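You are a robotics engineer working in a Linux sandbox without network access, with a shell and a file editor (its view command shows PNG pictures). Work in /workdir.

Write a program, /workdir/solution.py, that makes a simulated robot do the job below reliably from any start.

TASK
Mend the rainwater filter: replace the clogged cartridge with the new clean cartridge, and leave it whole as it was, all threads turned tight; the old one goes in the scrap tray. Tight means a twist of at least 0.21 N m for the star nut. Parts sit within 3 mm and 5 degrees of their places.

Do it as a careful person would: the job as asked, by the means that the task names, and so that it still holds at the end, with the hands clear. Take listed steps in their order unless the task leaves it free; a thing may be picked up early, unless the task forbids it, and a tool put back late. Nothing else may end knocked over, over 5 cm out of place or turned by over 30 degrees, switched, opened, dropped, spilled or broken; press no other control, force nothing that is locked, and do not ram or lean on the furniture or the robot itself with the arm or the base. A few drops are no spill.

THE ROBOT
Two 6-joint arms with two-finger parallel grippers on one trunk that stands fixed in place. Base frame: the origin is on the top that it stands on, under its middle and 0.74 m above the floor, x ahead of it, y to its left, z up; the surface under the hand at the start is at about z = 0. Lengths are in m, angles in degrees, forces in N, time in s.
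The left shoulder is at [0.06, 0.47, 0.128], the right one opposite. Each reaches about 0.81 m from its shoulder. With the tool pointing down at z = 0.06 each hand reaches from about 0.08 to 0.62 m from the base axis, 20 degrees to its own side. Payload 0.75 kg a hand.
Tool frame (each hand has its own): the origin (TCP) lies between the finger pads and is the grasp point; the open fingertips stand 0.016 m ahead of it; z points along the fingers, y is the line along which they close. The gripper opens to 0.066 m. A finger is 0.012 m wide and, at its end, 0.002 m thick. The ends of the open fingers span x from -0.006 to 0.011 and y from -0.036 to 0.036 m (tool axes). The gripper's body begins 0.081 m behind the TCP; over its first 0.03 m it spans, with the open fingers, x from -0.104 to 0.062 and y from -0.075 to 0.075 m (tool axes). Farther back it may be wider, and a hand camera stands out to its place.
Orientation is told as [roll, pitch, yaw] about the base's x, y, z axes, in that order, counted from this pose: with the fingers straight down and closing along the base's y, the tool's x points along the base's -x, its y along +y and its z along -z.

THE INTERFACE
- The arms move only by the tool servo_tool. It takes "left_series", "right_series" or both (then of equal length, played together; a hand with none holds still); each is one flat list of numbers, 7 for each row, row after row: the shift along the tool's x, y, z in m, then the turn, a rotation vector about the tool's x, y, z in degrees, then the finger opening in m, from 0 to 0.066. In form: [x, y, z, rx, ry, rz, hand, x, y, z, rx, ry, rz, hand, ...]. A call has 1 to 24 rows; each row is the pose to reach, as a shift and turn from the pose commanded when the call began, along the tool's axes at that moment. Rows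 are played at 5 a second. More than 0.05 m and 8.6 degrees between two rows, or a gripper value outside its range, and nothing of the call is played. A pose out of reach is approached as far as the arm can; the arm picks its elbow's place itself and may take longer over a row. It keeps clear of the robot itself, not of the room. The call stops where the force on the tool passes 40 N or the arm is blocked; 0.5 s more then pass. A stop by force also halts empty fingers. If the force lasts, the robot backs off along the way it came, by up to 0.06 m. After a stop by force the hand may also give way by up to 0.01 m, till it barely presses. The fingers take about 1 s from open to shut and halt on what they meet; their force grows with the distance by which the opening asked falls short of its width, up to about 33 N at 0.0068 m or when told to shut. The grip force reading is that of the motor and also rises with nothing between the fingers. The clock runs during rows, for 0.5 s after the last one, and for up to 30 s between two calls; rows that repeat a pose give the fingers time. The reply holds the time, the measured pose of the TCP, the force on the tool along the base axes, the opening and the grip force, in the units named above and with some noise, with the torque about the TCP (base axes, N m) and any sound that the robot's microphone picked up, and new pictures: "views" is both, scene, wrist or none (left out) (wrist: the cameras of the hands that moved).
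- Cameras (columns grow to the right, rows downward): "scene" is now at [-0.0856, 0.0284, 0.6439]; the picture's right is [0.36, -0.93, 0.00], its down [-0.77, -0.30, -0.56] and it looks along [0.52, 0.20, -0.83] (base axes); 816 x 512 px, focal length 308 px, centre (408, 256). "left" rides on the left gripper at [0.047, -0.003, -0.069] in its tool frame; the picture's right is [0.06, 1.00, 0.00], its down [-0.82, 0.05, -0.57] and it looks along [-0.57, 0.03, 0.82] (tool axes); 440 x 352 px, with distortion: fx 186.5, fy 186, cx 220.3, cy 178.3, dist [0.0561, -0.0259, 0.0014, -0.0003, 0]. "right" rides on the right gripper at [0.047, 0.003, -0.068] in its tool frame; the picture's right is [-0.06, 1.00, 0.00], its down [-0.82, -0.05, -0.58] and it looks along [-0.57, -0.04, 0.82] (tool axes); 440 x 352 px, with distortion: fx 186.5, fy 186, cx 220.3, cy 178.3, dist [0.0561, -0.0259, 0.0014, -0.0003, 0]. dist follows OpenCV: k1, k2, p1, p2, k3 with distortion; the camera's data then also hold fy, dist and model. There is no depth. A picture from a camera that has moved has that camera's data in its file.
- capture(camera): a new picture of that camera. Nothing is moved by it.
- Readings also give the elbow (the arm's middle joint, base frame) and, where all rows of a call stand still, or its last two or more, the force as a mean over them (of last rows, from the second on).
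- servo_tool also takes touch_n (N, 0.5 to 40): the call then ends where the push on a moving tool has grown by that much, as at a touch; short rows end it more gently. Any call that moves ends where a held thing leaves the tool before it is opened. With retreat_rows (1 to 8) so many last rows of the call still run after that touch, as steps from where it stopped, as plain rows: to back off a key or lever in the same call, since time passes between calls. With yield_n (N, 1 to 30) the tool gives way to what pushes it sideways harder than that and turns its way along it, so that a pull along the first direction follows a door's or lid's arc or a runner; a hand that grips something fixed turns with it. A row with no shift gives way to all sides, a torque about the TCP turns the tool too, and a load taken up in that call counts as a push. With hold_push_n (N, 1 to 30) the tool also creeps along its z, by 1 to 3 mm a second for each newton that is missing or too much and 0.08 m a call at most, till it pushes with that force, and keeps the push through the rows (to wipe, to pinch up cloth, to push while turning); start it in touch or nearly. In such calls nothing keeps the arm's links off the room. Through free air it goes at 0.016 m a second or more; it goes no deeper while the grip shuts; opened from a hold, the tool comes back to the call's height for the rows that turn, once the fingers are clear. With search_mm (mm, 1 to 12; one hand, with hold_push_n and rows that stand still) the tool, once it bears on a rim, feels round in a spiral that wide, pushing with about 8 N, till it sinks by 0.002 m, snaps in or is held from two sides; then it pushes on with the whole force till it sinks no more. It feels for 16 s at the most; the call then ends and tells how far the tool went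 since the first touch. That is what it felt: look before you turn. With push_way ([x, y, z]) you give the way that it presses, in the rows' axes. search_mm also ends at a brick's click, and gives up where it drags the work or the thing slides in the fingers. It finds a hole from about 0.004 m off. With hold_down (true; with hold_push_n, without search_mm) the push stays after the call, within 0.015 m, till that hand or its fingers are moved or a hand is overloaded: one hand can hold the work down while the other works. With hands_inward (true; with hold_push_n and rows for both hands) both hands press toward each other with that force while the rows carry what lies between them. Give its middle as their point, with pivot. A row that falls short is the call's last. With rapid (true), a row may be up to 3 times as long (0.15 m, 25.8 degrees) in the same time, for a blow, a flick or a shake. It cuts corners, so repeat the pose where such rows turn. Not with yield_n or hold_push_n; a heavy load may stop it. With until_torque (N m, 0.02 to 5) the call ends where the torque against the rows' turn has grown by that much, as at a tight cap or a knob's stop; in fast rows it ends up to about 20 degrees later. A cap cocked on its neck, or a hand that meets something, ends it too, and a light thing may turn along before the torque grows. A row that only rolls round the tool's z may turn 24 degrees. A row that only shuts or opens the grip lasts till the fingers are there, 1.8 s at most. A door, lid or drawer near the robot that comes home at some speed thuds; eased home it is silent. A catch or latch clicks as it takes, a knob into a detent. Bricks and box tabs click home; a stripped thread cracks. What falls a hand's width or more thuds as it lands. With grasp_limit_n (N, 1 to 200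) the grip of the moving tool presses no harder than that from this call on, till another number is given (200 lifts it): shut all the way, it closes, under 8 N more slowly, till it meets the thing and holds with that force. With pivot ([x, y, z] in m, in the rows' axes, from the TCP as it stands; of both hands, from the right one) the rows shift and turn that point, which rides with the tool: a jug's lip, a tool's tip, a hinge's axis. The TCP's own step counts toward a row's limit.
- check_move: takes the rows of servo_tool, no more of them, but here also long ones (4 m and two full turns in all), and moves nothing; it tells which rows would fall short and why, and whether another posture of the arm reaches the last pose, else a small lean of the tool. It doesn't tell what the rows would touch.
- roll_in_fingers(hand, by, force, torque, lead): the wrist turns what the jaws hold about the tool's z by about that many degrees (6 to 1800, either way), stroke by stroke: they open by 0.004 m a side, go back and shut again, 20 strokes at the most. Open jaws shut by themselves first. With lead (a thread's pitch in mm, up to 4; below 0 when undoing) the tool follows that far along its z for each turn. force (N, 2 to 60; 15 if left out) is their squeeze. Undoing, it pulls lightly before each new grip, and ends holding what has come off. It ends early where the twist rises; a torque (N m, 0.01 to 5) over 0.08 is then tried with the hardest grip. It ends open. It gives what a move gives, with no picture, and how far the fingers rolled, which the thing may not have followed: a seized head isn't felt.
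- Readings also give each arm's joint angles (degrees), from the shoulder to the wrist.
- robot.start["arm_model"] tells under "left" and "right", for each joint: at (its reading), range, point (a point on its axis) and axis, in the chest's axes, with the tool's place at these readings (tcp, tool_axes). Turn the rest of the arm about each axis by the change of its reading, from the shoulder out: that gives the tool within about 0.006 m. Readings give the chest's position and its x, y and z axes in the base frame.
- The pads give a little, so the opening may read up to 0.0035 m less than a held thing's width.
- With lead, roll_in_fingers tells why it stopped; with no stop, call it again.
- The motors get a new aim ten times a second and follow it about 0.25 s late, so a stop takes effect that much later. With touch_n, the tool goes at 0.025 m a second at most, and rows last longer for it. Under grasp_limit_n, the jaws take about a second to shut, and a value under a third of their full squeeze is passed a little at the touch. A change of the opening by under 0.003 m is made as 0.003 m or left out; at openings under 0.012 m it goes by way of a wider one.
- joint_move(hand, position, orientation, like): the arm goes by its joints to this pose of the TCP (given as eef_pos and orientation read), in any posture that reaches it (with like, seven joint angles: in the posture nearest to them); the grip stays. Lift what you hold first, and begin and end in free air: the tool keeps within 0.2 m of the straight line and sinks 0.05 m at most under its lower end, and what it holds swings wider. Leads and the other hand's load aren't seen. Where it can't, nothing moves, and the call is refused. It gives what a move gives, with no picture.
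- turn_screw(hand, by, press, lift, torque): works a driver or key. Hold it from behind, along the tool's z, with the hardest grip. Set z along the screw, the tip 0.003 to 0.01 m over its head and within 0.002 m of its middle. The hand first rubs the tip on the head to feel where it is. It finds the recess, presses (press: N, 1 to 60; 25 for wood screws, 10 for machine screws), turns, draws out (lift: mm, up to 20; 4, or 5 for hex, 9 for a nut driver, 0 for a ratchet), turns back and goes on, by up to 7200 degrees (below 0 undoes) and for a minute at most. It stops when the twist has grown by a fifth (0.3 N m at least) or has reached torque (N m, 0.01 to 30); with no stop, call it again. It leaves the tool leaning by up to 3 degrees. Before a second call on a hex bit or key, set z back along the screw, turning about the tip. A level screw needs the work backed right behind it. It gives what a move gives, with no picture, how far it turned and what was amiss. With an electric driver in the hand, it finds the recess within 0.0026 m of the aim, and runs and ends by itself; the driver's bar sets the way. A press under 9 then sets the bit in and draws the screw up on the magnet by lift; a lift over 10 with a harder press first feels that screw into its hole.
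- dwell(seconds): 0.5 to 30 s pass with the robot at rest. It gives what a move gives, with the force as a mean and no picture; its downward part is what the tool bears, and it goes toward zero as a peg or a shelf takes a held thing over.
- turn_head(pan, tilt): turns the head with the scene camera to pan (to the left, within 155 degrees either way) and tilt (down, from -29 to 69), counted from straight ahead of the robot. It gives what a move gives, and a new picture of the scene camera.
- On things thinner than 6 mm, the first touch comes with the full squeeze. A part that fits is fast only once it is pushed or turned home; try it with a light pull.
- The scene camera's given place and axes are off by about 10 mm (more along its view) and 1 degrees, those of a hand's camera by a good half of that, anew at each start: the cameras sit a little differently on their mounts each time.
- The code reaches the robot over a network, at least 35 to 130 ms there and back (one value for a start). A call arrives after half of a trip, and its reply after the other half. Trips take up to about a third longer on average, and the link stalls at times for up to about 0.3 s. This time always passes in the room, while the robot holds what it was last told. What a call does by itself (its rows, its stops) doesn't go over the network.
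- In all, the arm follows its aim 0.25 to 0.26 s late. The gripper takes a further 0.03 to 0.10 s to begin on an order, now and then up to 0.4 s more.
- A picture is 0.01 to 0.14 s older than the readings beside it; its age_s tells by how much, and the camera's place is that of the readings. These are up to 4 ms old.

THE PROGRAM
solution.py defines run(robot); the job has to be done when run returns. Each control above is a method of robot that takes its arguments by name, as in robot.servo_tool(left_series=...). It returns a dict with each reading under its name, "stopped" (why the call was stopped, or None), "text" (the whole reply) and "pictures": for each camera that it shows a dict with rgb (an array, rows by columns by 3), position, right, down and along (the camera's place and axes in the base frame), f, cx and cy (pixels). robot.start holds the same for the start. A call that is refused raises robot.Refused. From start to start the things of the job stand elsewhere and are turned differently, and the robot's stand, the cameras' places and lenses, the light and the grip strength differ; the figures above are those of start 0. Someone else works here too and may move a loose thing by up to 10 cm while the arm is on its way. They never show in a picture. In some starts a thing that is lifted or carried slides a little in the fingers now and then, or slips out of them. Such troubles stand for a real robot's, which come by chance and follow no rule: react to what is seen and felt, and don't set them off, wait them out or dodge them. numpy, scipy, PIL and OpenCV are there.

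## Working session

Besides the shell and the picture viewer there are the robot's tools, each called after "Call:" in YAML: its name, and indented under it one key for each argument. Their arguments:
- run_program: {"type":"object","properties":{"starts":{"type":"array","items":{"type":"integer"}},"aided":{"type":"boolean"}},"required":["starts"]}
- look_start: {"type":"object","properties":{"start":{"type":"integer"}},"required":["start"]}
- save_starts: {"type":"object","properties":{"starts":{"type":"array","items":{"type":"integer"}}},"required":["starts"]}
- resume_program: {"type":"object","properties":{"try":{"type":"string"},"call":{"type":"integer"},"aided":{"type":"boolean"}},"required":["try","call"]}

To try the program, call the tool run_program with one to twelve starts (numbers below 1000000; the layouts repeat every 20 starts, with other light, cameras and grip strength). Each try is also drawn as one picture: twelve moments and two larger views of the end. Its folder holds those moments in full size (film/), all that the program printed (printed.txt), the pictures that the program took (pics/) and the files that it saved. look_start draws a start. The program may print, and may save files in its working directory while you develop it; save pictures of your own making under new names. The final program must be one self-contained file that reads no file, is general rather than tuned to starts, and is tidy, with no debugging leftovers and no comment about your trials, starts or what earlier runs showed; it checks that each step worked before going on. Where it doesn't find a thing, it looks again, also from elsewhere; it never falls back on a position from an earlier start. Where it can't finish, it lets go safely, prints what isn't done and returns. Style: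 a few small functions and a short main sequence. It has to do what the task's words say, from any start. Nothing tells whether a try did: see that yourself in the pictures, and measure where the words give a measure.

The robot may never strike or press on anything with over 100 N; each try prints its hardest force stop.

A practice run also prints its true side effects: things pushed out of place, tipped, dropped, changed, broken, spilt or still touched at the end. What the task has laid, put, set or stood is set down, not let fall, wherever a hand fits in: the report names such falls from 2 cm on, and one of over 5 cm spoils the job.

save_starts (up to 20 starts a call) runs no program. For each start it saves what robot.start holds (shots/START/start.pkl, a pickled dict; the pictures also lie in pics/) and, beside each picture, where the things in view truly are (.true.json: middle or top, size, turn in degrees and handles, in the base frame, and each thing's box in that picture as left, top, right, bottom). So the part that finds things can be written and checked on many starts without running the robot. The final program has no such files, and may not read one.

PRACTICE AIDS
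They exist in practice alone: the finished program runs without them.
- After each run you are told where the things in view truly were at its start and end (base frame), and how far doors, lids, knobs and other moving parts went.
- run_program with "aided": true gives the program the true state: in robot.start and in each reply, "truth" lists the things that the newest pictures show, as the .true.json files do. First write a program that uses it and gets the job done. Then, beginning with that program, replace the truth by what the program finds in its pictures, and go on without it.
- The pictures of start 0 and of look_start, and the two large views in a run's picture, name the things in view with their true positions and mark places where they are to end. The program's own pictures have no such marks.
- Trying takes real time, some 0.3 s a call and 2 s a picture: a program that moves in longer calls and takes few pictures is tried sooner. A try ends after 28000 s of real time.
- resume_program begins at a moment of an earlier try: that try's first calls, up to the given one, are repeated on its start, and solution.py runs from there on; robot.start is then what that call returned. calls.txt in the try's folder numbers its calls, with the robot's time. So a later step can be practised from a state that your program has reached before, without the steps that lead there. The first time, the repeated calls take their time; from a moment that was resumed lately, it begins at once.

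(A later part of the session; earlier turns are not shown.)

```bash
cd /workdir && cat src/c_arm.py src/d_bench.py
```

```text
# ---------------------------------------------------------------- arms

JOINTS = [0, 1, 3, 4, 5, 6]
REACH = 0.596
SAG = np.array([0, -0.7, -0.55, 0, 0.1, 0]) * DEG
FRICTION = np.array([0.13, 0.68, 0.42, 0.13, 0.25, 0.2]) * DEG
PLAY = np.array([0.1, 0.15, 0.15, 0.25, 0.25, 0.25]) * DEG
MISREAD = np.r_[np.array([1, 1, 1.2, 3.5, 2.5, 2.5]) * DEG, 0.015, 0.015, 0.006, 0.6 * DEG, 0.6 * DEG, 1.5 * DEG]


class Chain:
    """An arm's kinematics as its motors tell them."""

    def __init__(self, start, side):
        model = start["arm_model"][side]
        chest = pose_of(start["chest position"], np.transpose(start["chest axes"]))
        self.zero = np.radians(model["at"])[JOINTS]
        self.limits = np.radians(model["range"])[JOINTS]
        axes = np.array(model["axis"])[JOINTS] @ chest[:3, :3].T
        self.axes = axes / norm(axes, axis=1)[:, None]
        self.points = apply(chest, np.array(model["point"])[JOINTS])
        tool = chest @ pose_of(model["tcp"], np.transpose(model["tool_axes"]))
        self.tool = pose_of(tool[:3, 3], Rotation.from_matrix(tool[:3, :3]).as_matrix())

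    def forward(self, angles):
        """The tool's pose and its Jacobian."""
        pose, axes, points = np.eye(4), [], []
        for axis, point, spin in zip(self.axes, self.points, turn(self.axes * (angles - self.zero)[:, None])):
            axes.append(pose[:3, :3] @ axis)
            points.append(apply(pose, point))
            pose = pose @ pose_of(point - spin @ point, spin)
        pose = pose @ self.tool
        return pose, np.c_[np.cross(axes, pose[:3, 3] - points), axes].T

    def solve(self, goal, angles):
        for _ in range(30):
            pose, rates = self.forward(angles)
            change = np.linalg.solve(rates.T @ rates + 1e-6 * np.eye(6), rates.T @ step_to(goal, pose))
            angles = angles + change / max(1, abs(change).max() / 0.4)
            angles[2] = max(angles[2], 5 * DEG)
            if abs(change).max() < 1e-5:
                break
        return angles


class Arm:
    """One arm, moved by where its tool truly is.

    `errors` holds what the pictures have taught: the joints' offsets, the shift of the stand, and
    the joints' play just now. `slack` is how far each joint's aim leads it against its friction."""

    def __init__(self, robot, side):
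        self.robot, self.side, self.sign = robot, side, 1 if side == "left" else -1
        self.chain = Chain(robot.start, side)
        self.shoulder = self.chain.points[1]
        self.rest = self.facing(self.shoulder + [0.16, -0.04 * self.sign, 0.19])
        self.errors, self.doubt = np.zeros(18), np.diag(np.r_[MISREAD, PLAY] ** 2)
        self.angles, self.slack = self.chain.zero, np.zeros(6)
        self.grip, self.mount, self.held, self.hold = OPEN, None, None, None
        self.read(robot.start)

    def read(self, reply, ordered=0):
        self.reply, self.opening = reply, reply[self.side + "_opening"]
        spin = Rotation.from_euler("xyz", reply[self.side + "_orientation"], degrees=True).as_matrix()
        self.told = pose_of(reply[self.side + "_eef_pos"], spin @ FINGERS_DOWN)
        angles = self.chain.solve(self.told, np.radians(reply[self.side + "_joint angles"])[JOINTS])
        went, self.angles = angles - self.angles, angles
        self.slack = np.clip(self.slack + ordered - went, -FRICTION, FRICTION)
        kept = np.r_[np.ones(12), np.full(6, np.exp(-0.02 - norm(went) / 0.2))]
        self.errors = self.errors * kept
        self.doubt = self.doubt * np.outer(kept, kept) + np.diag(np.r_[MISREAD, PLAY] ** 2 * (1 - kept ** 2))
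        self.update()
        if self.held and self.opening < self.held.width - 0.006:
            lost, self.held = self.held, None
            raise Lost(f"the {lost.name} slipped out of the fingers")

    def update(self):
        self.pose = self.true_pose(self.errors)
        if self.held:
            self.held.pose = self.pose @ self.hold

    def true_pose(self, errors):
        return nudged(np.eye(4), errors[6:12]) @ self.chain.forward(self.angles + errors[:6] + errors[12:])[0]

    def angles_for(self, goal, near):
        offsets = self.errors[:6] + self.errors[12:]
        return self.chain.solve(inv(nudged(np.eye(4), self.errors[6:12])) @ goal, near + offsets) - offsets

    def bearing(self, position):
        return np.arctan2(position[1] - self.shoulder[1], position[0] - self.shoulder[0])

    def heading(self, pose):
        """How far the wrist is rolled: at zero the camera is on the shoulder's side."""
        return wrapped(yaw_of(pose) - self.bearing(pose[:3, 3]))

    def facing(self, position, heading=0.0):
        return pose_of(position, turn(UP * (self.bearing(position) + heading)) @ FINGERS_DOWN)

    def ceiling(self, places, tool):
        """The greatest height at which the hand, turned like `tool`, gets over these places."""
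        wrist = places[..., :2] - 0.2 * tool[:2, 2] - (self.shoulder + self.errors[6:9])[:2]
        over = np.sqrt(np.maximum(REACH ** 2 - (wrist ** 2).sum(-1), 0))
        return np.minimum(self.shoulder[2] + over + 0.2 * tool[2, 2], 0.33)

    def reaches(self, goal):
        if goal[2, 3] > self.ceiling(goal[:3, 3], goal) or abs(self.heading(goal)) > 150 * DEG:
            return False
        angles = self.angles_for(goal, self.chain.zero)
        low, high = self.chain.limits[:5].T
        return bool(np.all((angles[:5] > low + DEG) & (angles[:5] < high - DEG)))

    def swing(self, goal):
        """The turn about the vertical to the goal, the way round that the wrist allows."""
        yaws = [self.bearing(pose[:3, 3]) + self.heading(pose) for pose in (goal, self.pose)]
        return yaws[0] - yaws[1]

    def between(self, goal, share):
        swing = self.swing(goal)
        return spun(nudged(self.pose, share * step_to(spun(goal, -swing), self.pose)), share * swing)

    def send(self, rows, ordered=0, **options):
        series = [float(x) for row in rows for x in (*row[:3], *np.degrees(row[3:]), self.grip)]
        self.read(self.robot.servo_tool(**{self.side + "_series": series}, **options), ordered)
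        return self.reply["stopped"]

    def play(self, path, **options):
        """Sends the joints along a path, leading each by its friction."""
        angles, slack = self.angles, self.slack
        first = angles + slack + SAG
        back, self.rows = inv(self.chain.forward(first)[0]), []
        for before, angles in zip([angles] + path, path):
            slack = np.clip(slack + 8 * (angles - before), -FRICTION, FRICTION)
            self.rows.append(step_to(back @ self.chain.forward(angles + slack + SAG)[0], np.eye(4)))
        return self.send(self.rows, angles + slack + SAG - first, **options)

    def move(self, goal, pace=0.03, **options):
        """A straight move of `pace` a row, with a row of rest at its end; tells if it was stopped."""
        swing, path = self.swing(goal), [self.angles]
        step = step_to(spun(goal, -swing), self.pose)
        count = int(max(norm(step[:3]) / pace, (abs(swing) + norm(step[3:])) / (6.5 * DEG))) + 1
        for row in [*range(1, count + 1), count]:
            path.append(self.angles_for(self.between(goal, row / count), path[-1]))
        return any(self.play(path[row:row + 24], **options) for row in range(1, len(path), 24))

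    def settle(self, goal, within):
        """Joints stick in small moves, so each try backs off and runs in the same way again."""
        way = np.array([1, 1, 1, 1, -1, 1])
        run_in = way * np.array([0.4, 0.5, 0.9, 0.7, 1.2, 1.0]) * DEG
        for attempt in range(8):
            dbg('settle', step_to(goal, self.pose) * U)  #dev
            if norm(step_to(goal, self.pose) * [1, 1, 0.3, 0.04, 0.04, 0.03]) < within * (1 + attempt / 8):
                return
            angles = self.angles_for(goal, self.angles)
            self.play([angles - run_in * left for left in (1, 1, 0.65, 0.3, 0, 0)])
            self.slack = way * FRICTION

    def roll(self, angle, **options):
        """Turns the hand about its own axis; a positive angle drives a nut on."""
        count = int(abs(angle) / (23 * DEG)) + 1
        rows = [np.r_[0, 0, 0, 0, 0, angle * min(row / count, 1)] for row in range(1, count + 3)]
        return self.send(rows, **options)

    def tug(self):
        """Pulls up lightly and tells if the hand came along; if not, takes the pull back."""
        before = self.pose, self.angles, self.slack
        self.move(raised(self.pose, 0.007))
        dbg('tug', (self.pose[2, 3] - before[0][2, 3]) * 1000, self.reply[self.side + '_ft_force'])  #dev
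        if self.pose[2, 3] > before[0][2, 3] + 0.0025:
            return True
        self.angles, self.slack = before[1:]
        self.send([-self.rows[-1]] * 2)
        return False

    def twist(self):
        return self.reply[self.side + "_torque"][2]

        self.grip = opening
        self.send([np.zeros(6)])

    def picture(self):
        return self.robot.capture(camera=self.side)["pictures"][self.side]

    def view(self):
        picture = self.picture()
        view = View(picture, self.pose @ self.mount)
        blind_fingers(view, self.pose, self.opening)
        return view

    def camera_rates(self):
        camera = self.pose @ self.mount
        return slopes(lambda more: step_to(self.true_pose(self.errors + more) @ self.mount, camera), 18)

    def camera_doubt(self):
        rates = self.camera_rates()
        return rates @ self.doubt @ rates.T

    def learn(self, view, match):
        """Takes in where the landmarks put the camera."""
        camera, before = inv(match.motion()) @ view.pose, self.errors
        for _ in range(3):
            rates = self.camera_rates()
            doubt = inv(inv(self.doubt) + rates.T @ match.weight @ rates)
            miss = step_to(camera, self.pose @ self.mount) + rates @ (self.errors - before)
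            self.errors = before + doubt @ rates.T @ match.weight @ miss
            self.update()
        self.doubt, view.pose = doubt, self.pose @ self.mount


# ---------------------------------------------------------------- the bench

CELL = 0.01
GRID = np.moveaxis(np.mgrid[-10:66, -60:61, 0:1], 0, -1)[:, :, 0] * CELL
HAND = np.array([[x, side * y, z] for side in (1, -1) for x, y, z in (
    (0, 0.03, 0.016), (0, 0.06, -0.04), (0.062, 0.02, -0.06),
    (0.062, 0.075, -0.081), (-0.02, 0.075, -0.081), (-0.104, 0.04, -0.081))])
CLEAR = 0.02


def cells(points):
    index = np.rint((points[..., :2] - GRID[0, 0, :2]) / CELL).astype(int)
    return tuple(np.moveaxis(index.clip(0, np.array(GRID.shape[:2]) - 1), -1, 0))


class Bench:
    """The robot, and what it knows of the things before it."""

    def __init__(self, robot):
        self.robot, self.arms = robot, [Arm(robot, "left"), Arm(robot, "right")]
        self.base, self.cover, self.strainer = make_base(), make_cover(), make_strainer()
        self.old, self.new = make_cartridge("clogged cartridge"), make_cartridge("clean cartridge")
        self.nuts, self.tray = [make_nut("left nut"), make_nut("right nut")], make_tray()
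        self.stand, self.head_error = make_stand(), np.eye(4)
        self.stand.pose = np.eye(4)
        self.bare, self.clutter = np.ones(GRID.shape[:2], bool), np.zeros(GRID.shape[:2])

    @property
    def parts(self):
        parts = [self.base, self.cover, self.strainer, self.old, self.new, *self.nuts, self.tray]
        return [part for part in parts if part.pose is not None]

    def put_filter(self, foot):
        seats = {self.base: (0, 0), self.old: (0, 0.014), self.strainer: (0, 0.036), self.cover: (0, 0.046),
                 self.nuts[0]: (STUD_Y, 0.124), self.nuts[1]: (-STUD_Y, 0.124)}
        for part, (y, z) in seats.items():
            part.pose = part.seat = foot @ pose_of([0, y, z + part.height])
            part.fixed = True
        self.new.seat = self.old.seat

    def retire(self, arm):
        if apart(arm.pose, arm.rest) > 0.03:
            self.travel(arm, arm.rest)

    def overview(self, pan=0):
        """A view from the head, with both hands out of its way."""
        for arm in self.arms:
            self.retire(arm)
        picture = self.robot.turn_head(pan=pan, tilt=60)["pictures"]["scene"]
        return View(picture, camera_pose(picture) @ self.head_error)

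    def look(self, arm):
        """A view from a hand, which also tells the arm where it is."""
        view = arm.view()
        match = match_landmarks(view, self.parts, arm.camera_doubt(), windows=(5, 3, 2, 2))
        before = arm.pose  #dev
        if match.share > 0.7 and match.count > 20:
            arm.learn(view, match)
        dbg('look', arm.side, match.share, match.count, step_to(arm.pose, before) * U); shot(view, self.parts)  #dev
        return view

    def map_table(self, view):
        """Notes where the table is bare. What hides it, unless known, may rise steeply."""
        self.bare = ndimage.median_filter(view.on_grid("table", GRID)[0], 3) > 0.5
        known = np.zeros(self.bare.size, bool)
        for part in [*self.parts, self.stand]:
            back = inv(part.frame())
            for prism in part.prisms:
                known |= prism.crosses(apply(back, view.pose[:3, 3]), apply(back, GRID.reshape(-1, 3)), 1)
        known = ndimage.binary_dilation(known.reshape(self.bare.shape), iterations=2)
        known |= norm(GRID - self.tray.pose[:3, 3], axis=2) < 0.09
        self.clutter = np.minimum(3 * CELL * ndimage.distance_transform_edt(~self.bare & ~known), 0.27)
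        dbg_map(self, view)  #dev

    def heights(self, without):
        heights = self.clutter.copy()
        for part in {*self.parts, self.stand} - {without}:
            corners = apply(part.pose, part.corners)
            np.maximum.at(heights, cells(corners), corners[:, 2])
        return heights

    def crowding(self, tool, heights):
        """How near the hand comes to things; zero if it has room."""
        gaps = apply(tool, HAND)[:, None] - (GRID + heights[..., None] * UP)[heights > 0.01]
        gaps[..., 2] = gaps[..., 2].clip(min=0)
        return norm(np.maximum(0.04 - norm(gaps, axis=2).min(1), 0))

    def easiest(self, arm, tools, part):
        """Of these poses of the hand, the roomiest from which it can lift the part; or None."""
        heights = self.heights(part)
        tools = sorted(tools, key=lambda tool: self.crowding(tool, heights) + 0.005 * abs(arm.heading(tool)))
        return next((tool for tool in tools if arm.reaches(raised(tool, part.depth + CLEAR + 0.003))), None)

    def free_spot(self, arm, part):
        """A pose for a part on the bare table, near the hand and well apart from everything."""
        room = CELL * ndimage.distance_transform_edt(self.bare & (self.heights(part) == 0)) - part.radius
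        reach = norm((GRID - arm.shoulder)[..., :2], axis=2)
        score = np.minimum(room, 0.09) - 0.15 * norm((GRID - arm.pose[:3, 3])[..., :2], axis=2)
        score[(abs(reach - 0.34) > 0.13) | (GRID[..., 0] < 0.1)] = -1
        return pose_of(GRID.reshape(-1, 3)[score.argmax()] + UP * part.height, turn(UP * yaw_of(part.pose)))

    def floor(self, arm, goal):
        """How high the hand has to be over each cell for it and its load to clear everything."""
        body = np.vstack([HAND, apply(arm.hold, arm.held.corners)]) if arm.held else HAND
        body = np.vstack([body @ pose[:3, :3].T for pose in (arm.pose, goal)])
        away = CELL * norm(np.mgrid[-14:15, -14:15], axis=0)
        within = norm(body[:, :2], axis=1) + 0.015 > away[..., None]
        hang = np.where(within, CLEAR - body[:, 2], -1).max(2)
        return ndimage.grey_dilation(self.heights(arm.held), structure=hang)

    def travel(self, arm, goal):
        """Takes the hand through free air: up, across by way of one place, and down."""
        floor, vias = self.floor(arm, goal), GRID[::2, ::2].reshape(-1, 3)
        start, end = arm.pose[:3, 3], goal[:3, 3]
        vias = np.vstack([(start + end) / 2, vias])
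        shares = np.linspace(0, 1, 40)[:, None, None]
        first, second = (floor[cells(point + shares * (vias - point))].max(0) for point in (start, end))
        levels = np.array([np.maximum(first, start[2]), np.maximum(first, second), np.maximum(second, end[2])])
        levels[1] = np.maximum(levels[1], np.minimum(levels[0], levels[2]))
        legs = np.array([norm((vias - point)[:, :2], axis=1) for point in (start, end)])
        ceilings = [arm.ceiling(start, arm.pose), np.minimum(arm.ceiling(vias, arm.pose), arm.ceiling(vias, goal)),
                    arm.ceiling(end, goal)]
        cost = legs.sum(0) + levels.sum(0) + sum(30 * np.maximum(level - ceiling, 0)
                                                 for level, ceiling in zip(levels, ceilings))
        cost[norm((vias - arm.shoulder)[:, :2], axis=1) < 0.15] += 9
        best = (cost + 0.01 * (np.arange(len(vias)) > 0)).argmin()
        via = pose_of(vias[best], arm.between(goal, legs[0, best] / (legs[:, best].sum() + 1e-9))[:3, :3])
        dbg('travel', arm.side, start * 1000, vias[best, :2] * 1000, end * 1000, levels[:, best] * 1000, cost[best])  #dev
        for pose in [*map(at_height, (arm.pose, via, goal), levels[:, best]), goal]:
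            if norm(step_to(pose, arm.pose) * [1, 1, 1, 0.1, 0.1, 0.1]) > 0.005 and arm.move(pose):
                raise Mishap(f"the {arm.side} hand met something on its way")
```

```bash
cd /workdir && cat src/e_job.py
```

```text
# ---------------------------------------------------------------- finding things

def find_filter(bench):
    """Finds the filter in the head's picture and sets that camera right by it."""
    for pan in (0, 20, -20):
        view = bench.overview(pan)
        for foot in likely_filters(view):
            for _ in range(3):
                bench.put_filter(foot)
                match = match_landmarks(view, bench.parts, spread(12, 1.5), windows=(9, 7, 5, 4, 3, 2, 2))
                foot = at_height(upright(match.motion() @ foot), 0)
            dbg('filter', match.share, match.count, bench.base.pose[:2, 3] * 1000, yaw_of(foot) / DEG, match.step * U)  #dev
            if match.share > 0.65:
                bench.head_error = inv(view.pose) @ inv(match.motion()) @ view.pose
                return
    raise Failed("the filter is not to be seen")


def other_views(bench, near):
    """Views from the head, turned this way and that, and then from the hands."""
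    for pan in (0, 20, -20):
        yield bench.overview(pan)
    for arm in sorted(bench.arms, key=lambda arm: apart(arm.rest, near)):
        way = (near[:3, 3] - arm.shoulder) * [1, 1, 0]
        above = arm.shoulder * [1, 1, 0] + way * np.clip(norm(way), 0.25, 0.44) / norm(way) + UP * 0.28
        for heading in (0, 100, -100):
            bench.travel(arm, arm.facing(above, heading * DEG))
            yield bench.look(arm)
        bench.travel(arm, arm.rest)


def spot_part(bench, view, part, reach):
    """The pose at which a view shows a loose part, or None."""
    if part is bench.tray:
        return seek_tray(view)
    known = bench.base.pose if part.pose is None else upright(part.pose)
    return seek_part(view, part, bench.parts, at_height(known, part.height), reach)


def find(bench, part):
    """Looks everywhere for a loose part."""
    for view in other_views(bench, bench.base.pose if part.pose is None else part.pose):
        pose = spot_part(bench, view, part, 0.45)
        if pose is not None:
            part.pose, part.fixed = pose, False
            dbg('found', part.name, pose[:3, 3] * 1000, tru(part.name))  #dev
            return
    raise Failed(f"the {part.name} is not to be seen")


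def survey(bench):
    """Notes which loose parts have been moved and where the table is bare."""
    view = bench.overview()
    for part in bench.parts:
        if part.frame()[2, 3] < 0.01 and not part.fixed:
            pose = spot_part(bench, view, part, 0.13)
            dbg('survey', part.name, None if pose is None else step_to(pose, part.pose) * U)  #dev
            if pose is not None and apart(pose, part.pose) > 0.02:
                part.pose = pose
    bench.map_table(view)


def calibrate(bench, arm, nut):
    """Learns where the hand's camera sits by the fingers, and where the hand is by the filter."""
    way = (arm.shoulder - nut.seat[:3, 3]) * [1, 1, 0]
    above = nut.seat[:3, 3] + way / norm(way) * 0.04 + UP * 0.085
    for heading in (0, 35, -35):
        bench.travel(arm, arm.facing(above, heading * DEG))
        shots = []
        for opening in (0.02, 0.04, OPEN):
            arm.set_grip(opening)
            picture = arm.picture()
            shots.append((View(picture, inv(arm.told) @ camera_pose(picture)), arm.opening))
        arm.mount = find_mount(shots)
        if arm.mount is not None:
            view = arm.view()
            match = seek_landmarks(view, bench.parts, arm.camera_doubt(), nut)
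            if match:
                arm.learn(view, match)
                break
    else:
        raise Failed(f"the {arm.side} hand's camera does not make out the filter")
    for heading in (60, -60):
        arm.move(arm.facing(above - UP * 0.02, heading * DEG))
        view = arm.view()
        match = seek_landmarks(view, bench.parts, arm.camera_doubt(), nut)
        dbg('calibrate', match and (match.share, match.count, match.step * U))  #dev
        if match:
            arm.learn(view, match)


def get_ready(bench):
    for arm in bench.arms:
        arm.move(at_height(arm.pose, 0.32))
        arm.move(arm.rest)
    find_filter(bench)
    for arm, nut in zip(bench.arms, bench.nuts):
        calibrate(bench, arm, nut)
        bench.travel(arm, arm.rest)
    find(bench, bench.tray)
    find(bench, bench.new)


def check_standing(bench, arm, part):
    """Measures a part that the hand is over; it may have been moved, or sit askew in the filter."""
    view = bench.look(arm)
    if part.frame()[2, 3] < 0.01:
        pose = seek_part(view, part, bench.parts, upright(part.pose), 0.13)
    else:
        tips = [turn([x, y, 0]) for x, y in np.array([(0, 0), (1, 0), (-1, 0), (0, 1), (0, -1)]) * 10 * DEG]
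        pose = best_match(bench, view, part, [part.pose @ pose_of(0, tip) for tip in tips], spread(3, 3))
    dbg('standing', part.name, None if pose is None else (step_to(pose, part.pose) * U, pose[:3, 3] * 1000), tru(part.name))  #dev
    if pose is None:
        raise Lost(f"the {part.name} is not where it was")
    part.pose = pose


def best_match(bench, view, part, guesses, doubt):
    """The pose that fits best near one of the guesses, the first if it fits well; or None."""
    found = []
    for guess in guesses:
        found.append(match_part([view], part, bench.parts, guess, doubt, windows=(8, 6, 4, 3, 2, 2)))
        if found[0].merit > 0.85:
            break
    best = max(found, key=lambda match: match.merit + 0.05 * (match is found[0]))
    dbg('merit', part.name, np.array([m.merit for m in found]), best.count)  #dev
    return best.pose if best.merit > 0.6 else None


def check_hold(bench, arm):
    """Measures how the held part lies in the fingers; it may have slid or tipped between them."""
    view, part = bench.look(arm), arm.held
    axes = np.kron(np.eye(2), arm.pose[:3, :3])
    doubt = axes @ spread([2, 0.7, 2], [0.7, 3, 2]) @ axes.T
    guesses = [raised(arm.pose @ pose_of(0, turn([0, tip * DEG, 0])) @ arm.hold, -slide)
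               for slide in (0, 0.008) for tip in (0, 10, -10, 20, -20)]
    pose = best_match(bench, view, part, guesses, doubt)
    dbg('hold', part.name, None if pose is None else (step_to(pose, part.pose) * U, step_to(pose, np.eye(4)) * U), tru(part.name))  #dev
    if pose is not None:
        part.pose, arm.hold = pose, inv(arm.pose) @ pose
    return pose is not None


# ---------------------------------------------------------------- handling parts

def places_for(part, goal):
    """The poses that a part may end in: the cover keeps its way round, the rest may be turned."""
    return [goal] if part.period == np.pi and goal is part.seat else part.spins(goal)


def choose_grip(bench, part, goal):
    """The arm and its hold on the part. The hand leans only if it would fall short upright."""
    arms = [bench.arms[bench.nuts.index(part)]] if part in bench.nuts else bench.arms
    for lean in (0, 12, 24)[:1 if part in bench.nuts else 3]:
        tool = pose_of(0, FINGERS_DOWN @ turn([0, -lean * DEG, 0]))
        for arm in sorted(arms, key=lambda arm: apart(arm.rest, part.pose)):
            taking = bench.easiest(arm, [pose @ tool for pose in part.spins(part.pose)], part)
            if taking is not None:
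                hold = inv(taking) @ part.pose
                if goal is None or bench.easiest(arm, [place @ inv(hold) for place in places_for(part, goal)],
                                                 part) is not None:
                    dbg('grip', part.name, arm.side, lean, arm.heading(taking) / DEG)  #dev
                    return arm, hold
    raise Failed(f"the {part.name} is out of reach")


def close_on(arm, part):
    arm.set_grip(0)
    if abs(arm.opening - part.width) > 0.005:
        raise Lost(f"the fingers missed the {part.name}")


def let_go(arm, part):
    arm.held = None
    arm.set_grip(min(part.width + 0.022, OPEN))
    arm.move(raised(arm.pose, 0.045), 0.01)


def lift(bench, arm, part):
    """Raises a gripped part clear of what it stood on."""
    arm.held, arm.hold, part.fixed = part, inv(arm.pose) @ part.pose, False
    check_hold(bench, arm)
    if arm.move(raised(arm.pose, part.depth + CLEAR if part.frame()[2, 3] > 0.01 else CLEAR), 0.005):
        raise Mishap(f"the {part.name} does not come free")
    check_hold(bench, arm)


def take(bench, part, goal=None):
    """Picks a part up, with an arm that can also bring it to the goal."""
    survey(bench)
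    if part in bench.nuts and apart(part.pose, part.seat) < 0.005:
        arm = unscrew(bench, part)
    else:
        for _ in range(4):
            planned, (arm, hold) = part.pose, choose_grip(bench, part, goal)
            for other in set(bench.arms) - {arm}:
                bench.retire(other)
            arm.grip = part.width + 0.024
            bench.travel(arm, raised(planned @ inv(hold), 0.045))
            check_standing(bench, arm, part)
            if apart(part.pose, planned) < 0.01 and abs(yaw_of(inv(planned) @ part.pose)) < 20 * DEG:
                break
        tool = part.pose @ inv(hold)
        arm.move(raised(tool, 0.008), 0.008, touch_n=15)
        arm.settle(raised(tool, 0.008), 0.0012)
        arm.move(tool, 0.004)
        close_on(arm, part)
    lift(bench, arm, part)
    return arm


def lower(arm, goal):
    """Lowers the held part toward a pose until something bears it."""
    for _ in range(6):
        before = arm.pose[2, 3]
        arm.move(raised(goal, -0.006) @ inv(arm.hold), 0.0025, touch_n=5)
        if arm.held.pose[2, 3] < goal[2, 3] + 0.0015 or arm.pose[2, 3] > before - 0.002:
            return


def carry_over(bench, arm, places, height):
    """Brings the held part over the easiest of these places, and tells which that is."""
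    tool = bench.easiest(arm, [place @ inv(arm.hold) for place in places], arm.held)
    if tool is None:
        raise Mishap(f"the {arm.held.name} lies too badly in the fingers")
    place = tool @ arm.hold
    bench.travel(arm, raised(tool, height))
    check_hold(bench, arm)
    return place


def set_down(bench, arm, place):
    """Stands the held part at the place that it hangs over."""
    part = arm.held
    arm.move(raised(place, 0.012) @ inv(arm.hold), 0.01, touch_n=12)
    check_hold(bench, arm)
    lower(arm, place)
    if part.pose[2, 3] > place[2, 3] + 0.012:
        raise Mishap(f"something is in the way of the {part.name}")
    part.pose = at_height(upright(part.pose), place[2, 3])
    let_go(arm, part)
    check_standing(bench, arm, part)


def park(bench, arm):
    spot = bench.free_spot(arm, arm.held)
    set_down(bench, arm, carry_over(bench, arm, arm.held.spins(spot), 0.03))


def take_off(bench, part):
    park(bench, take(bench, part))


def scrap(bench, part):
    """Stands a part in the middle of the tray, which may be moved meanwhile."""
    arm = take(bench, part, raised(bench.tray.pose, 0.004 + part.height))
    for _ in range(4):
        place = carry_over(bench, arm, part.spins(raised(bench.tray.pose, 0.004 + part.height)), 0.055)
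        view, floor = bench.look(arm), apply(place, np.c_[ring(0.05), np.full(72, -part.height)])
        back = inv(part.frame())
        floor = floor[~part.prisms[0].crosses(apply(back, view.pose[:3, 3]), apply(back, floor), 1)]
        yellow, shown = view.on_grid("yellow", floor[None])
        dbg('tray', yellow.sum(), shown.sum())  #dev
        if yellow.sum() > 0.7 * shown.sum():
            return set_down(bench, arm, place)
        find(bench, bench.tray)
    raise Mishap("the tray is not where it seemed")


def sits(part, pose, height):
    miss = step_to(part.pose, pose)
    return norm(miss[:2]) < 0.004 and abs(miss[2]) < height and norm(miss[3:5]) < 5 * DEG


def line_up(bench, arm, place):
    """Holds the part just over its close fit, straight above its place."""
    above = raised(place, arm.held.fit + 0.006)
    if not arm.reaches(above @ inv(arm.hold)):
        raise Mishap(f"the {arm.held.name} lies too badly in the fingers")
    arm.move(above @ inv(arm.hold), 0.004, touch_n=15)
    if not check_hold(bench, arm):
        raise Mishap(f"the {arm.held.name} is not to be seen in the fingers")
    arm.settle(above @ inv(arm.hold), 0.0007)


def put_in(bench, part):
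    """Seats a part in the filter, and lets go only when it is right down."""
    arm = take(bench, part, part.seat)
    place = carry_over(bench, arm, places_for(part, part.seat), part.depth + CLEAR)
    if arm.move(raised(place, part.depth + CLEAR - 0.005) @ inv(arm.hold)):
        raise Mishap(f"the {part.name} met something")
    for _ in range(5):
        line_up(bench, arm, place)
        lower(arm, place)
        if check_hold(bench, arm) and sits(part, place, 0.004):
            part.pose = place
            let_go(arm, part)
            check_standing(bench, arm, part)
            if not sits(part, place, 0.004):
                raise Mishap(f"the {part.name} sits askew")
            part.pose, part.fixed = at_height(upright(part.pose), place[2, 3]), True
            return
    raise Mishap(f"the {part.name} does not go in")


# ---------------------------------------------------------------- the nuts

PITCH = 0.00125
STROKE = 240 * DEG
TIGHT = 0.36


def grip_nut(arm, nut, heading):
    """Grips a nut on its stud across two flats, with the wrist rolled near this heading."""
    tools = [pose @ pose_of(0, FINGERS_DOWN) for pose in nut.spins(nut.pose)]
    tool = min(tools, key=lambda tool: abs(arm.heading(tool) - heading))
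    arm.roll(-arm.swing(tool))
    arm.settle(tool, 0.0012)
    close_on(arm, nut)


def turn_nut(arm, nut, angle, **options):
    before = arm.pose
    stopped = arm.roll(angle, **options)
    turned = arm.heading(before) - arm.heading(arm.pose)
    nut.pose = raised(spun(nut.pose, -turned), -turned * PITCH / (2 * np.pi))
    return stopped


def unscrew(bench, nut):
    """Undoes a nut stroke by stroke; ends with it loose in the fingers."""
    arm = bench.arms[bench.nuts.index(nut)]
    arm.grip = nut.width + 0.018
    bench.travel(arm, arm.facing(nut.pose[:3, 3] + UP * 0.04, -STROKE / 2))
    view, nut.fixed = bench.look(arm), False
    guesses = [spun(raised(nut.seat, rise), angle * DEG) for rise in (0, 0.007) for angle in (0, 20, 40)]
    pose = best_match(bench, view, nut, guesses, spread([1.5, 1.5, 2], [1, 1, 10]))
    if pose is None:
        raise Lost(f"the {nut.name} is not on its stud")
    nut.pose = pose_of([*nut.seat[:2, 3], max(pose[2, 3], nut.seat[2, 3])], upright(pose)[:3, :3])
    dbg('nut', step_to(pose, nut.seat) * U)  #dev
    arm.move(arm.facing(nut.pose[:3, 3] + UP * 0.006, arm.heading(arm.pose)), 0.008, touch_n=15)
    for _ in range(16):
        grip_nut(arm, nut, -STROKE / 2)
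        turn_nut(arm, nut, -STROKE)
        hold = inv(arm.pose) @ nut.pose
        if nut.pose[2, 3] > nut.seat[2, 3] + 0.0055 and arm.tug():
            nut.pose = arm.pose @ hold
            return arm
        arm.set_grip(nut.width + 0.016)
    raise Mishap(f"the {nut.name} does not come off")


def start_thread(bench, arm, nut):
    """Sets the held nut on its stud and turns it until it holds against a tug."""
    for _ in range(5):
        tool = arm.facing(nut.seat[:3, 3], STROKE / 2)
        place = pose_of(nut.seat[:3, 3], upright(tool @ arm.hold)[:3, :3])
        carry_over(bench, arm, [place], nut.depth + CLEAR)
        if tilt_of(pose_of(0, FINGERS_DOWN) @ arm.hold) > 4 * DEG or norm(arm.hold[:2, 3]) > 0.003:
            raise Mishap(f"the {nut.name} lies too badly in the fingers")
        line_up(bench, arm, place)
        lower(arm, raised(place, 0.007))
        check_hold(bench, arm)
        arm.roll(STROKE, until_torque=0.2)
        pose = nut.pose
        if not arm.tug():
            arm.held, nut.pose = None, pose_of(nut.seat[:3, 3] + UP * 0.007, upright(pose)[:3, :3])
            return
        arm.move(raised(arm.pose, 0.01))
    raise Mishap(f"the {nut.name} does not take the thread")


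def tighten(arm, nut, idle):
    """Turns on in small steps until the twist, less that of idle turning, is tight."""
    for _ in range(12):
        if arm.heading(arm.pose) < -155 * DEG:
            break
        turn_nut(arm, nut, 8 * DEG)
        dbg('twist', arm.twist(), idle, arm.heading(arm.pose) / DEG)  #dev
        if arm.twist() - idle > TIGHT:
            return True
    return False


def screw_on(bench, nut):
    arm = take(bench, nut, nut.seat)
    start_thread(bench, arm, nut)
    idle = [arm.twist()]
    for _ in range(18):
        arm.set_grip(nut.width + 0.016)
        nut.pose = at_height(nut.pose, max(nut.pose[2, 3], nut.seat[2, 3]))
        grip_nut(arm, nut, STROKE / 2)
        if not turn_nut(arm, nut, STROKE, until_torque=0.13):
            idle.append(arm.twist())
        elif tighten(arm, nut, np.clip(np.median(idle), 0, 0.15)):
            let_go(arm, nut)
            arm.move(arm.facing(arm.pose[:3, 3]))
            check_standing(bench, arm, nut)
            if not sits(nut, nut.seat, 0.003):
                raise Mishap(f"the {nut.name} is tight before it is down")
            nut.pose, nut.fixed = pose_of(nut.seat[:3, 3], upright(nut.pose)[:3, :3]), True
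            return
    raise Mishap(f"the {nut.name} does not come tight")


# ---------------------------------------------------------------- the job

def free_hands(bench, part):
    """After a mishap: sets down what is held and takes the hands out of the way."""
    for arm in bench.arms:
        if arm.held:
            if arm.held.frame()[2, 3] > 0.01 and apart(arm.held.pose, arm.held.seat) < 0.02:
                arm.move(raised(arm.held.seat, arm.held.depth + CLEAR) @ pose_of(0, arm.held.pose[:3, :3])
                         @ inv(arm.hold), 0.005)
            park(bench, arm)
        elif apart(arm.pose, arm.rest) > 0.03:
            let_go(arm, part)


def persist(bench, step, part):
    """Does one step, and after a mishap finds the part and tries again."""
    troubled = False
    for _ in range(8):
        try:
            if troubled:
                free_hands(bench, part)
                if isinstance(troubled, Lost):
                    find(bench, part)
            return step(bench, part)
        except Mishap as mishap:
            print(f"{mishap}; trying again")
            dbg('MISHAP', mishap, tru(part.name))  #dev
            troubled = mishap
    raise Failed(str(troubled))


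def run(robot):
    bench = Bench(robot)
    steps = [*((take_off, part) for part in (*bench.nuts, bench.cover, bench.strainer)), (scrap, bench.old),
             *((put_in, part) for part in (bench.new, bench.strainer, bench.cover)),
             *((screw_on, nut) for nut in bench.nuts)]
    try:
        get_ready(bench)
        while steps:
            checkpoint((bench, len(steps)))  #dev
            persist(bench, *steps[0])
            steps.pop(0)
        survey(bench)
        print("The filter is whole and tight; the clogged cartridge is in the scrap tray.")
    except (Failed, Mishap, robot.Refused) as trouble:
        print(f"Stopped: {trouble}. Not done:", "; ".join(f"{step.__name__} {part.name}" for step, part in steps))
        dbg('STOPPED', trouble)  #dev
```

```bash
cd /workdir && cat src/dev.py build.py full.py d.sh mont.py t12.py
```

```text
# ================= development wrapper
import pickle, traceback, time, base64
np.set_printoptions(suppress=True, linewidth=200, precision=2)
U = np.repeat([1000, 1 / DEG], 3)
LINES = []; SHOTS = []; STATES = {}
class Rec:
    def __init__(s, robot): s.r = robot; s.start = robot.start; s.Refused = robot.Refused; s.log = []; s.truth = {}; s.n = globals().get('N0', 0)
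    def __reduce__(s): return (type(None), ())
    def __getattr__(s, k):
        if k.startswith('__'): raise AttributeError(k)
        def f(**a):
            s.n += 1
            o = getattr(s.r, k)(**a); s.log.append((k, a, o))
            if o.get('truth'): s.truth = o['truth']
            ex = [l for l in o['text'].split('\n') if l.split(':')[0] not in KEYS and 'joints allow' not in l and 'mean' not in l.split(':')[0]]
            if (ex or o['stopped']) and k != 'capture': dbg('  >', k, [e[:110] for e in ex] or o['stopped'])
            s.t = o.get('time_s', getattr(s, '__dict__').get('t', 0))
            return o
        return f
KEYS = {h + k for h in ('left_', 'right_') for k in ('eef_pos', 'orientation', 'ft_force', 'torque', 'opening', 'finger_force', 'joint angles', 'elbow')} | {'time_s', 'chest position', 'chest axes', 'head pan, tilt'}
REC = None
def dbg(*a): LINES.append(f"[{REC.n} {REC.__dict__.get('t', 0)}] " + ' '.join(f'{x:.3g}' if isinstance(x, float) else str(x) for x in a))
def tru(*names): return [(t.get('centre'), t['yaw'], t.get('tilt')) for t in REC.truth if any(n.replace('left ', '').replace('right ', '') in t['name'] for n in names)]
def dbg_map(b, view):
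    h = b.heights(None); im = np.dstack([h * 900, b.bare * 90, b.clutter * 900]).clip(0, 255).astype(np.uint8)[::-1, ::-1]
    im = cv2.resize(im, (816, 512), interpolation=0); cv2.imwrite(f'm{REC.n:04d}.jpg', np.hstack([overlay(view, b.parts, 1), im]))
def overlay(view, parts, s=2):
    im = cv2.resize(view.rgb[..., ::-1].copy(), None, fx=s, fy=s, interpolation=cv2.INTER_CUBIC)
    for p in parts:
        o = seen_outline(view, p, parts)
        if not len(o): continue
        for u in (view.pixels(o[:, :3]) + .5) * s - .5: cv2.circle(im, (int(u[0] * 16), int(u[1] * 16)), 14, (0, 255, 0) if p.fixed else (255, 0, 255), -1, cv2.LINE_AA, 4)
    return im
def shot(view, parts, tag=''): cv2.imwrite(f'o{REC.n:04d}{tag}.jpg', overlay(view, parts)); SHOTS.append((REC.n, view.pose, [(p.name, p.pose, p.fixed) for p in parts]))
def checkpoint(obj): STATES[REC.n] = dumps(obj); dbg('checkpoint')
import io
class _P(pickle.Pickler):
    def persistent_id(s, o): return o.__name__ if isinstance(o, type) and globals().get(o.__name__) is o and o.__module__ == Rec.__module__ else 'REC' if isinstance(o, Rec) else None
class _U(pickle.Unpickler):
    def persistent_load(s, k): return globals()[k]
def dumps(o): f = io.BytesIO(); _P(f).dump(o); return f.getvalue()
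def loads(b): return _U(io.BytesIO(b)).load()
def run(robot):
    global REC
    REC = Rec(robot)
    try: experiment(REC)
    except Exception: dbg(traceback.format_exc()); print(traceback.format_exc()[-300:])
    finally:
        open('dbg.txt', 'w').write('\n'.join(LINES) + '\n')
        pickle.dump(SHOTS, open('shots.pkl', 'wb'))
        pickle.dump(STATES, open('states.pkl', 'wb'))
        strip = lambda o: {**o, 'pictures': {k: {a: b for a, b in v.items() if a != 'rgb'} for k, v in o.get('pictures', {}).items()}}
        pickle.dump((strip(robot.start), [(k, a, strip(o)) for k, a, o in REC.log]), open('log.pkl', 'wb'))
#!/usr/bin/env python3
"""build.py final | build.py exp.py [run_dir call]"""
import sys,glob,pickle,base64
s=''.join(open(f).read() for f in sorted(glob.glob('src/[a-z]_*.py')))
if sys.argv[1]!='final':
    s=s.replace('def run(robot):','def real_run(robot):')+open('src/dev.py').read()
    if len(sys.argv)>2: s+='N0=%s\n'%sys.argv[-1]+'STATE=base64.b64decode(%r)\n'%base64.b64encode(pickle.load(open(sys.argv[2]+'/states.pkl','rb'))[int(sys.argv[3])])
    s+=open(sys.argv[1]).read()
if sys.argv[1]=='final': s=''.join(l for l in s.splitlines(True) if not l.rstrip().endswith('#dev'))
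open('solution.py','w').write(s.rstrip()+'\n');compile(s,'solution.py','exec')
def experiment(robot): real_run(robot)
#!/bin/bash
# d.sh run_start from to [pattern to drop]
awk -v a=${2:-0} -v b=${3:-99999} '{n=substr($1,2)+0; if(n>=a&&n<=b)print}' runs/$1/dbg.txt | grep -v "${4:-look \|settle\|survey}" | sed 's/; the commanded pose.*//; s/array//g; s/  */ /g; s/\[ /[/g; s/ \]/]/g; s/stopped in row/row/; s/the force on the tool changed by as much as was asked/touch/; s/servo_tool//' | cut -c1-230
import sys,cv2,numpy as np
def mont(ims,cols,out='v/a.png',s=1,names=None):
    h=max(i.shape[0] for i in ims);w=max(i.shape[1] for i in ims)
    o=[]
    for k,i in enumerate(ims):
        c=np.zeros((h,w,3),np.uint8);c[:i.shape[0],:i.shape[1]]=i
        if s!=1:c=cv2.resize(c,None,fx=s,fy=s,interpolation=cv2.INTER_CUBIC if s>1 else cv2.INTER_AREA)
        if names: cv2.putText(c,str(names[k]),(4,c.shape[0]-6),0,0.45,(0,255,0),1)
        o.append(c)
    while len(o)%cols:o.append(o[0]*0)
    cv2.imwrite(out,np.vstack([np.hstack(o[i:i+cols]) for i in range(0,len(o),cols)]))
if __name__=='__main__':
    f=sys.argv[3:]
    mont([cv2.imread(x) for x in f],int(sys.argv[1]),s=float(sys.argv[2]),names=[x.split('/')[-1][:-4] for x in f])
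from dims import *
import json
S.dbg=lambda *a:print('   ',*a)
S.dbg_map=lambda *a:0
class R:
    def __init__(s,st):s.start=st
for s in range(20):
    st=pickle.load(open(f'shots/{s}/start.pkl','rb'))
    p=st['pictures']['scene'];b=Bench(R(st));b.overview=lambda pan=0:View(p,camera_pose(p)@b.head_error)
    T={t['name']:t for t in json.load(open(f'shots/{s}/pics/000_scene.true.json'))['things']}
    try:find_filter(b)
    except Failed:print(s,'FAILED');continue
    v=b.overview();e=b.base.pose[:2,3]-T['filter cover']['centre'][:2];o=[e*1000]
    for part in (b.tray,b.new):
        part.pose=spot_part(b,v,part,.45)
        o.append(None if part.pose is None else (part.pose[:2,3]-e-T[part.name]['centre'][:2])*1000 if part.name in T else part.pose[:2,3])
    print(s,*o)
    if b.tray.pose is None:continue
    b.map_table(v);S.dbg=lambda *a:print('      ',*a,end=';')
    b.nuts[0].pose=b.nuts[1].pose=None
    for part,goal in((b.cover,None),(b.strainer,None),(b.old,raised(b.tray.pose,.083)),(b.new,b.new.seat)):
        try:choose_grip(b,part,goal)
        except Failed as f:print(f)
        part.pose=None
    print()
```

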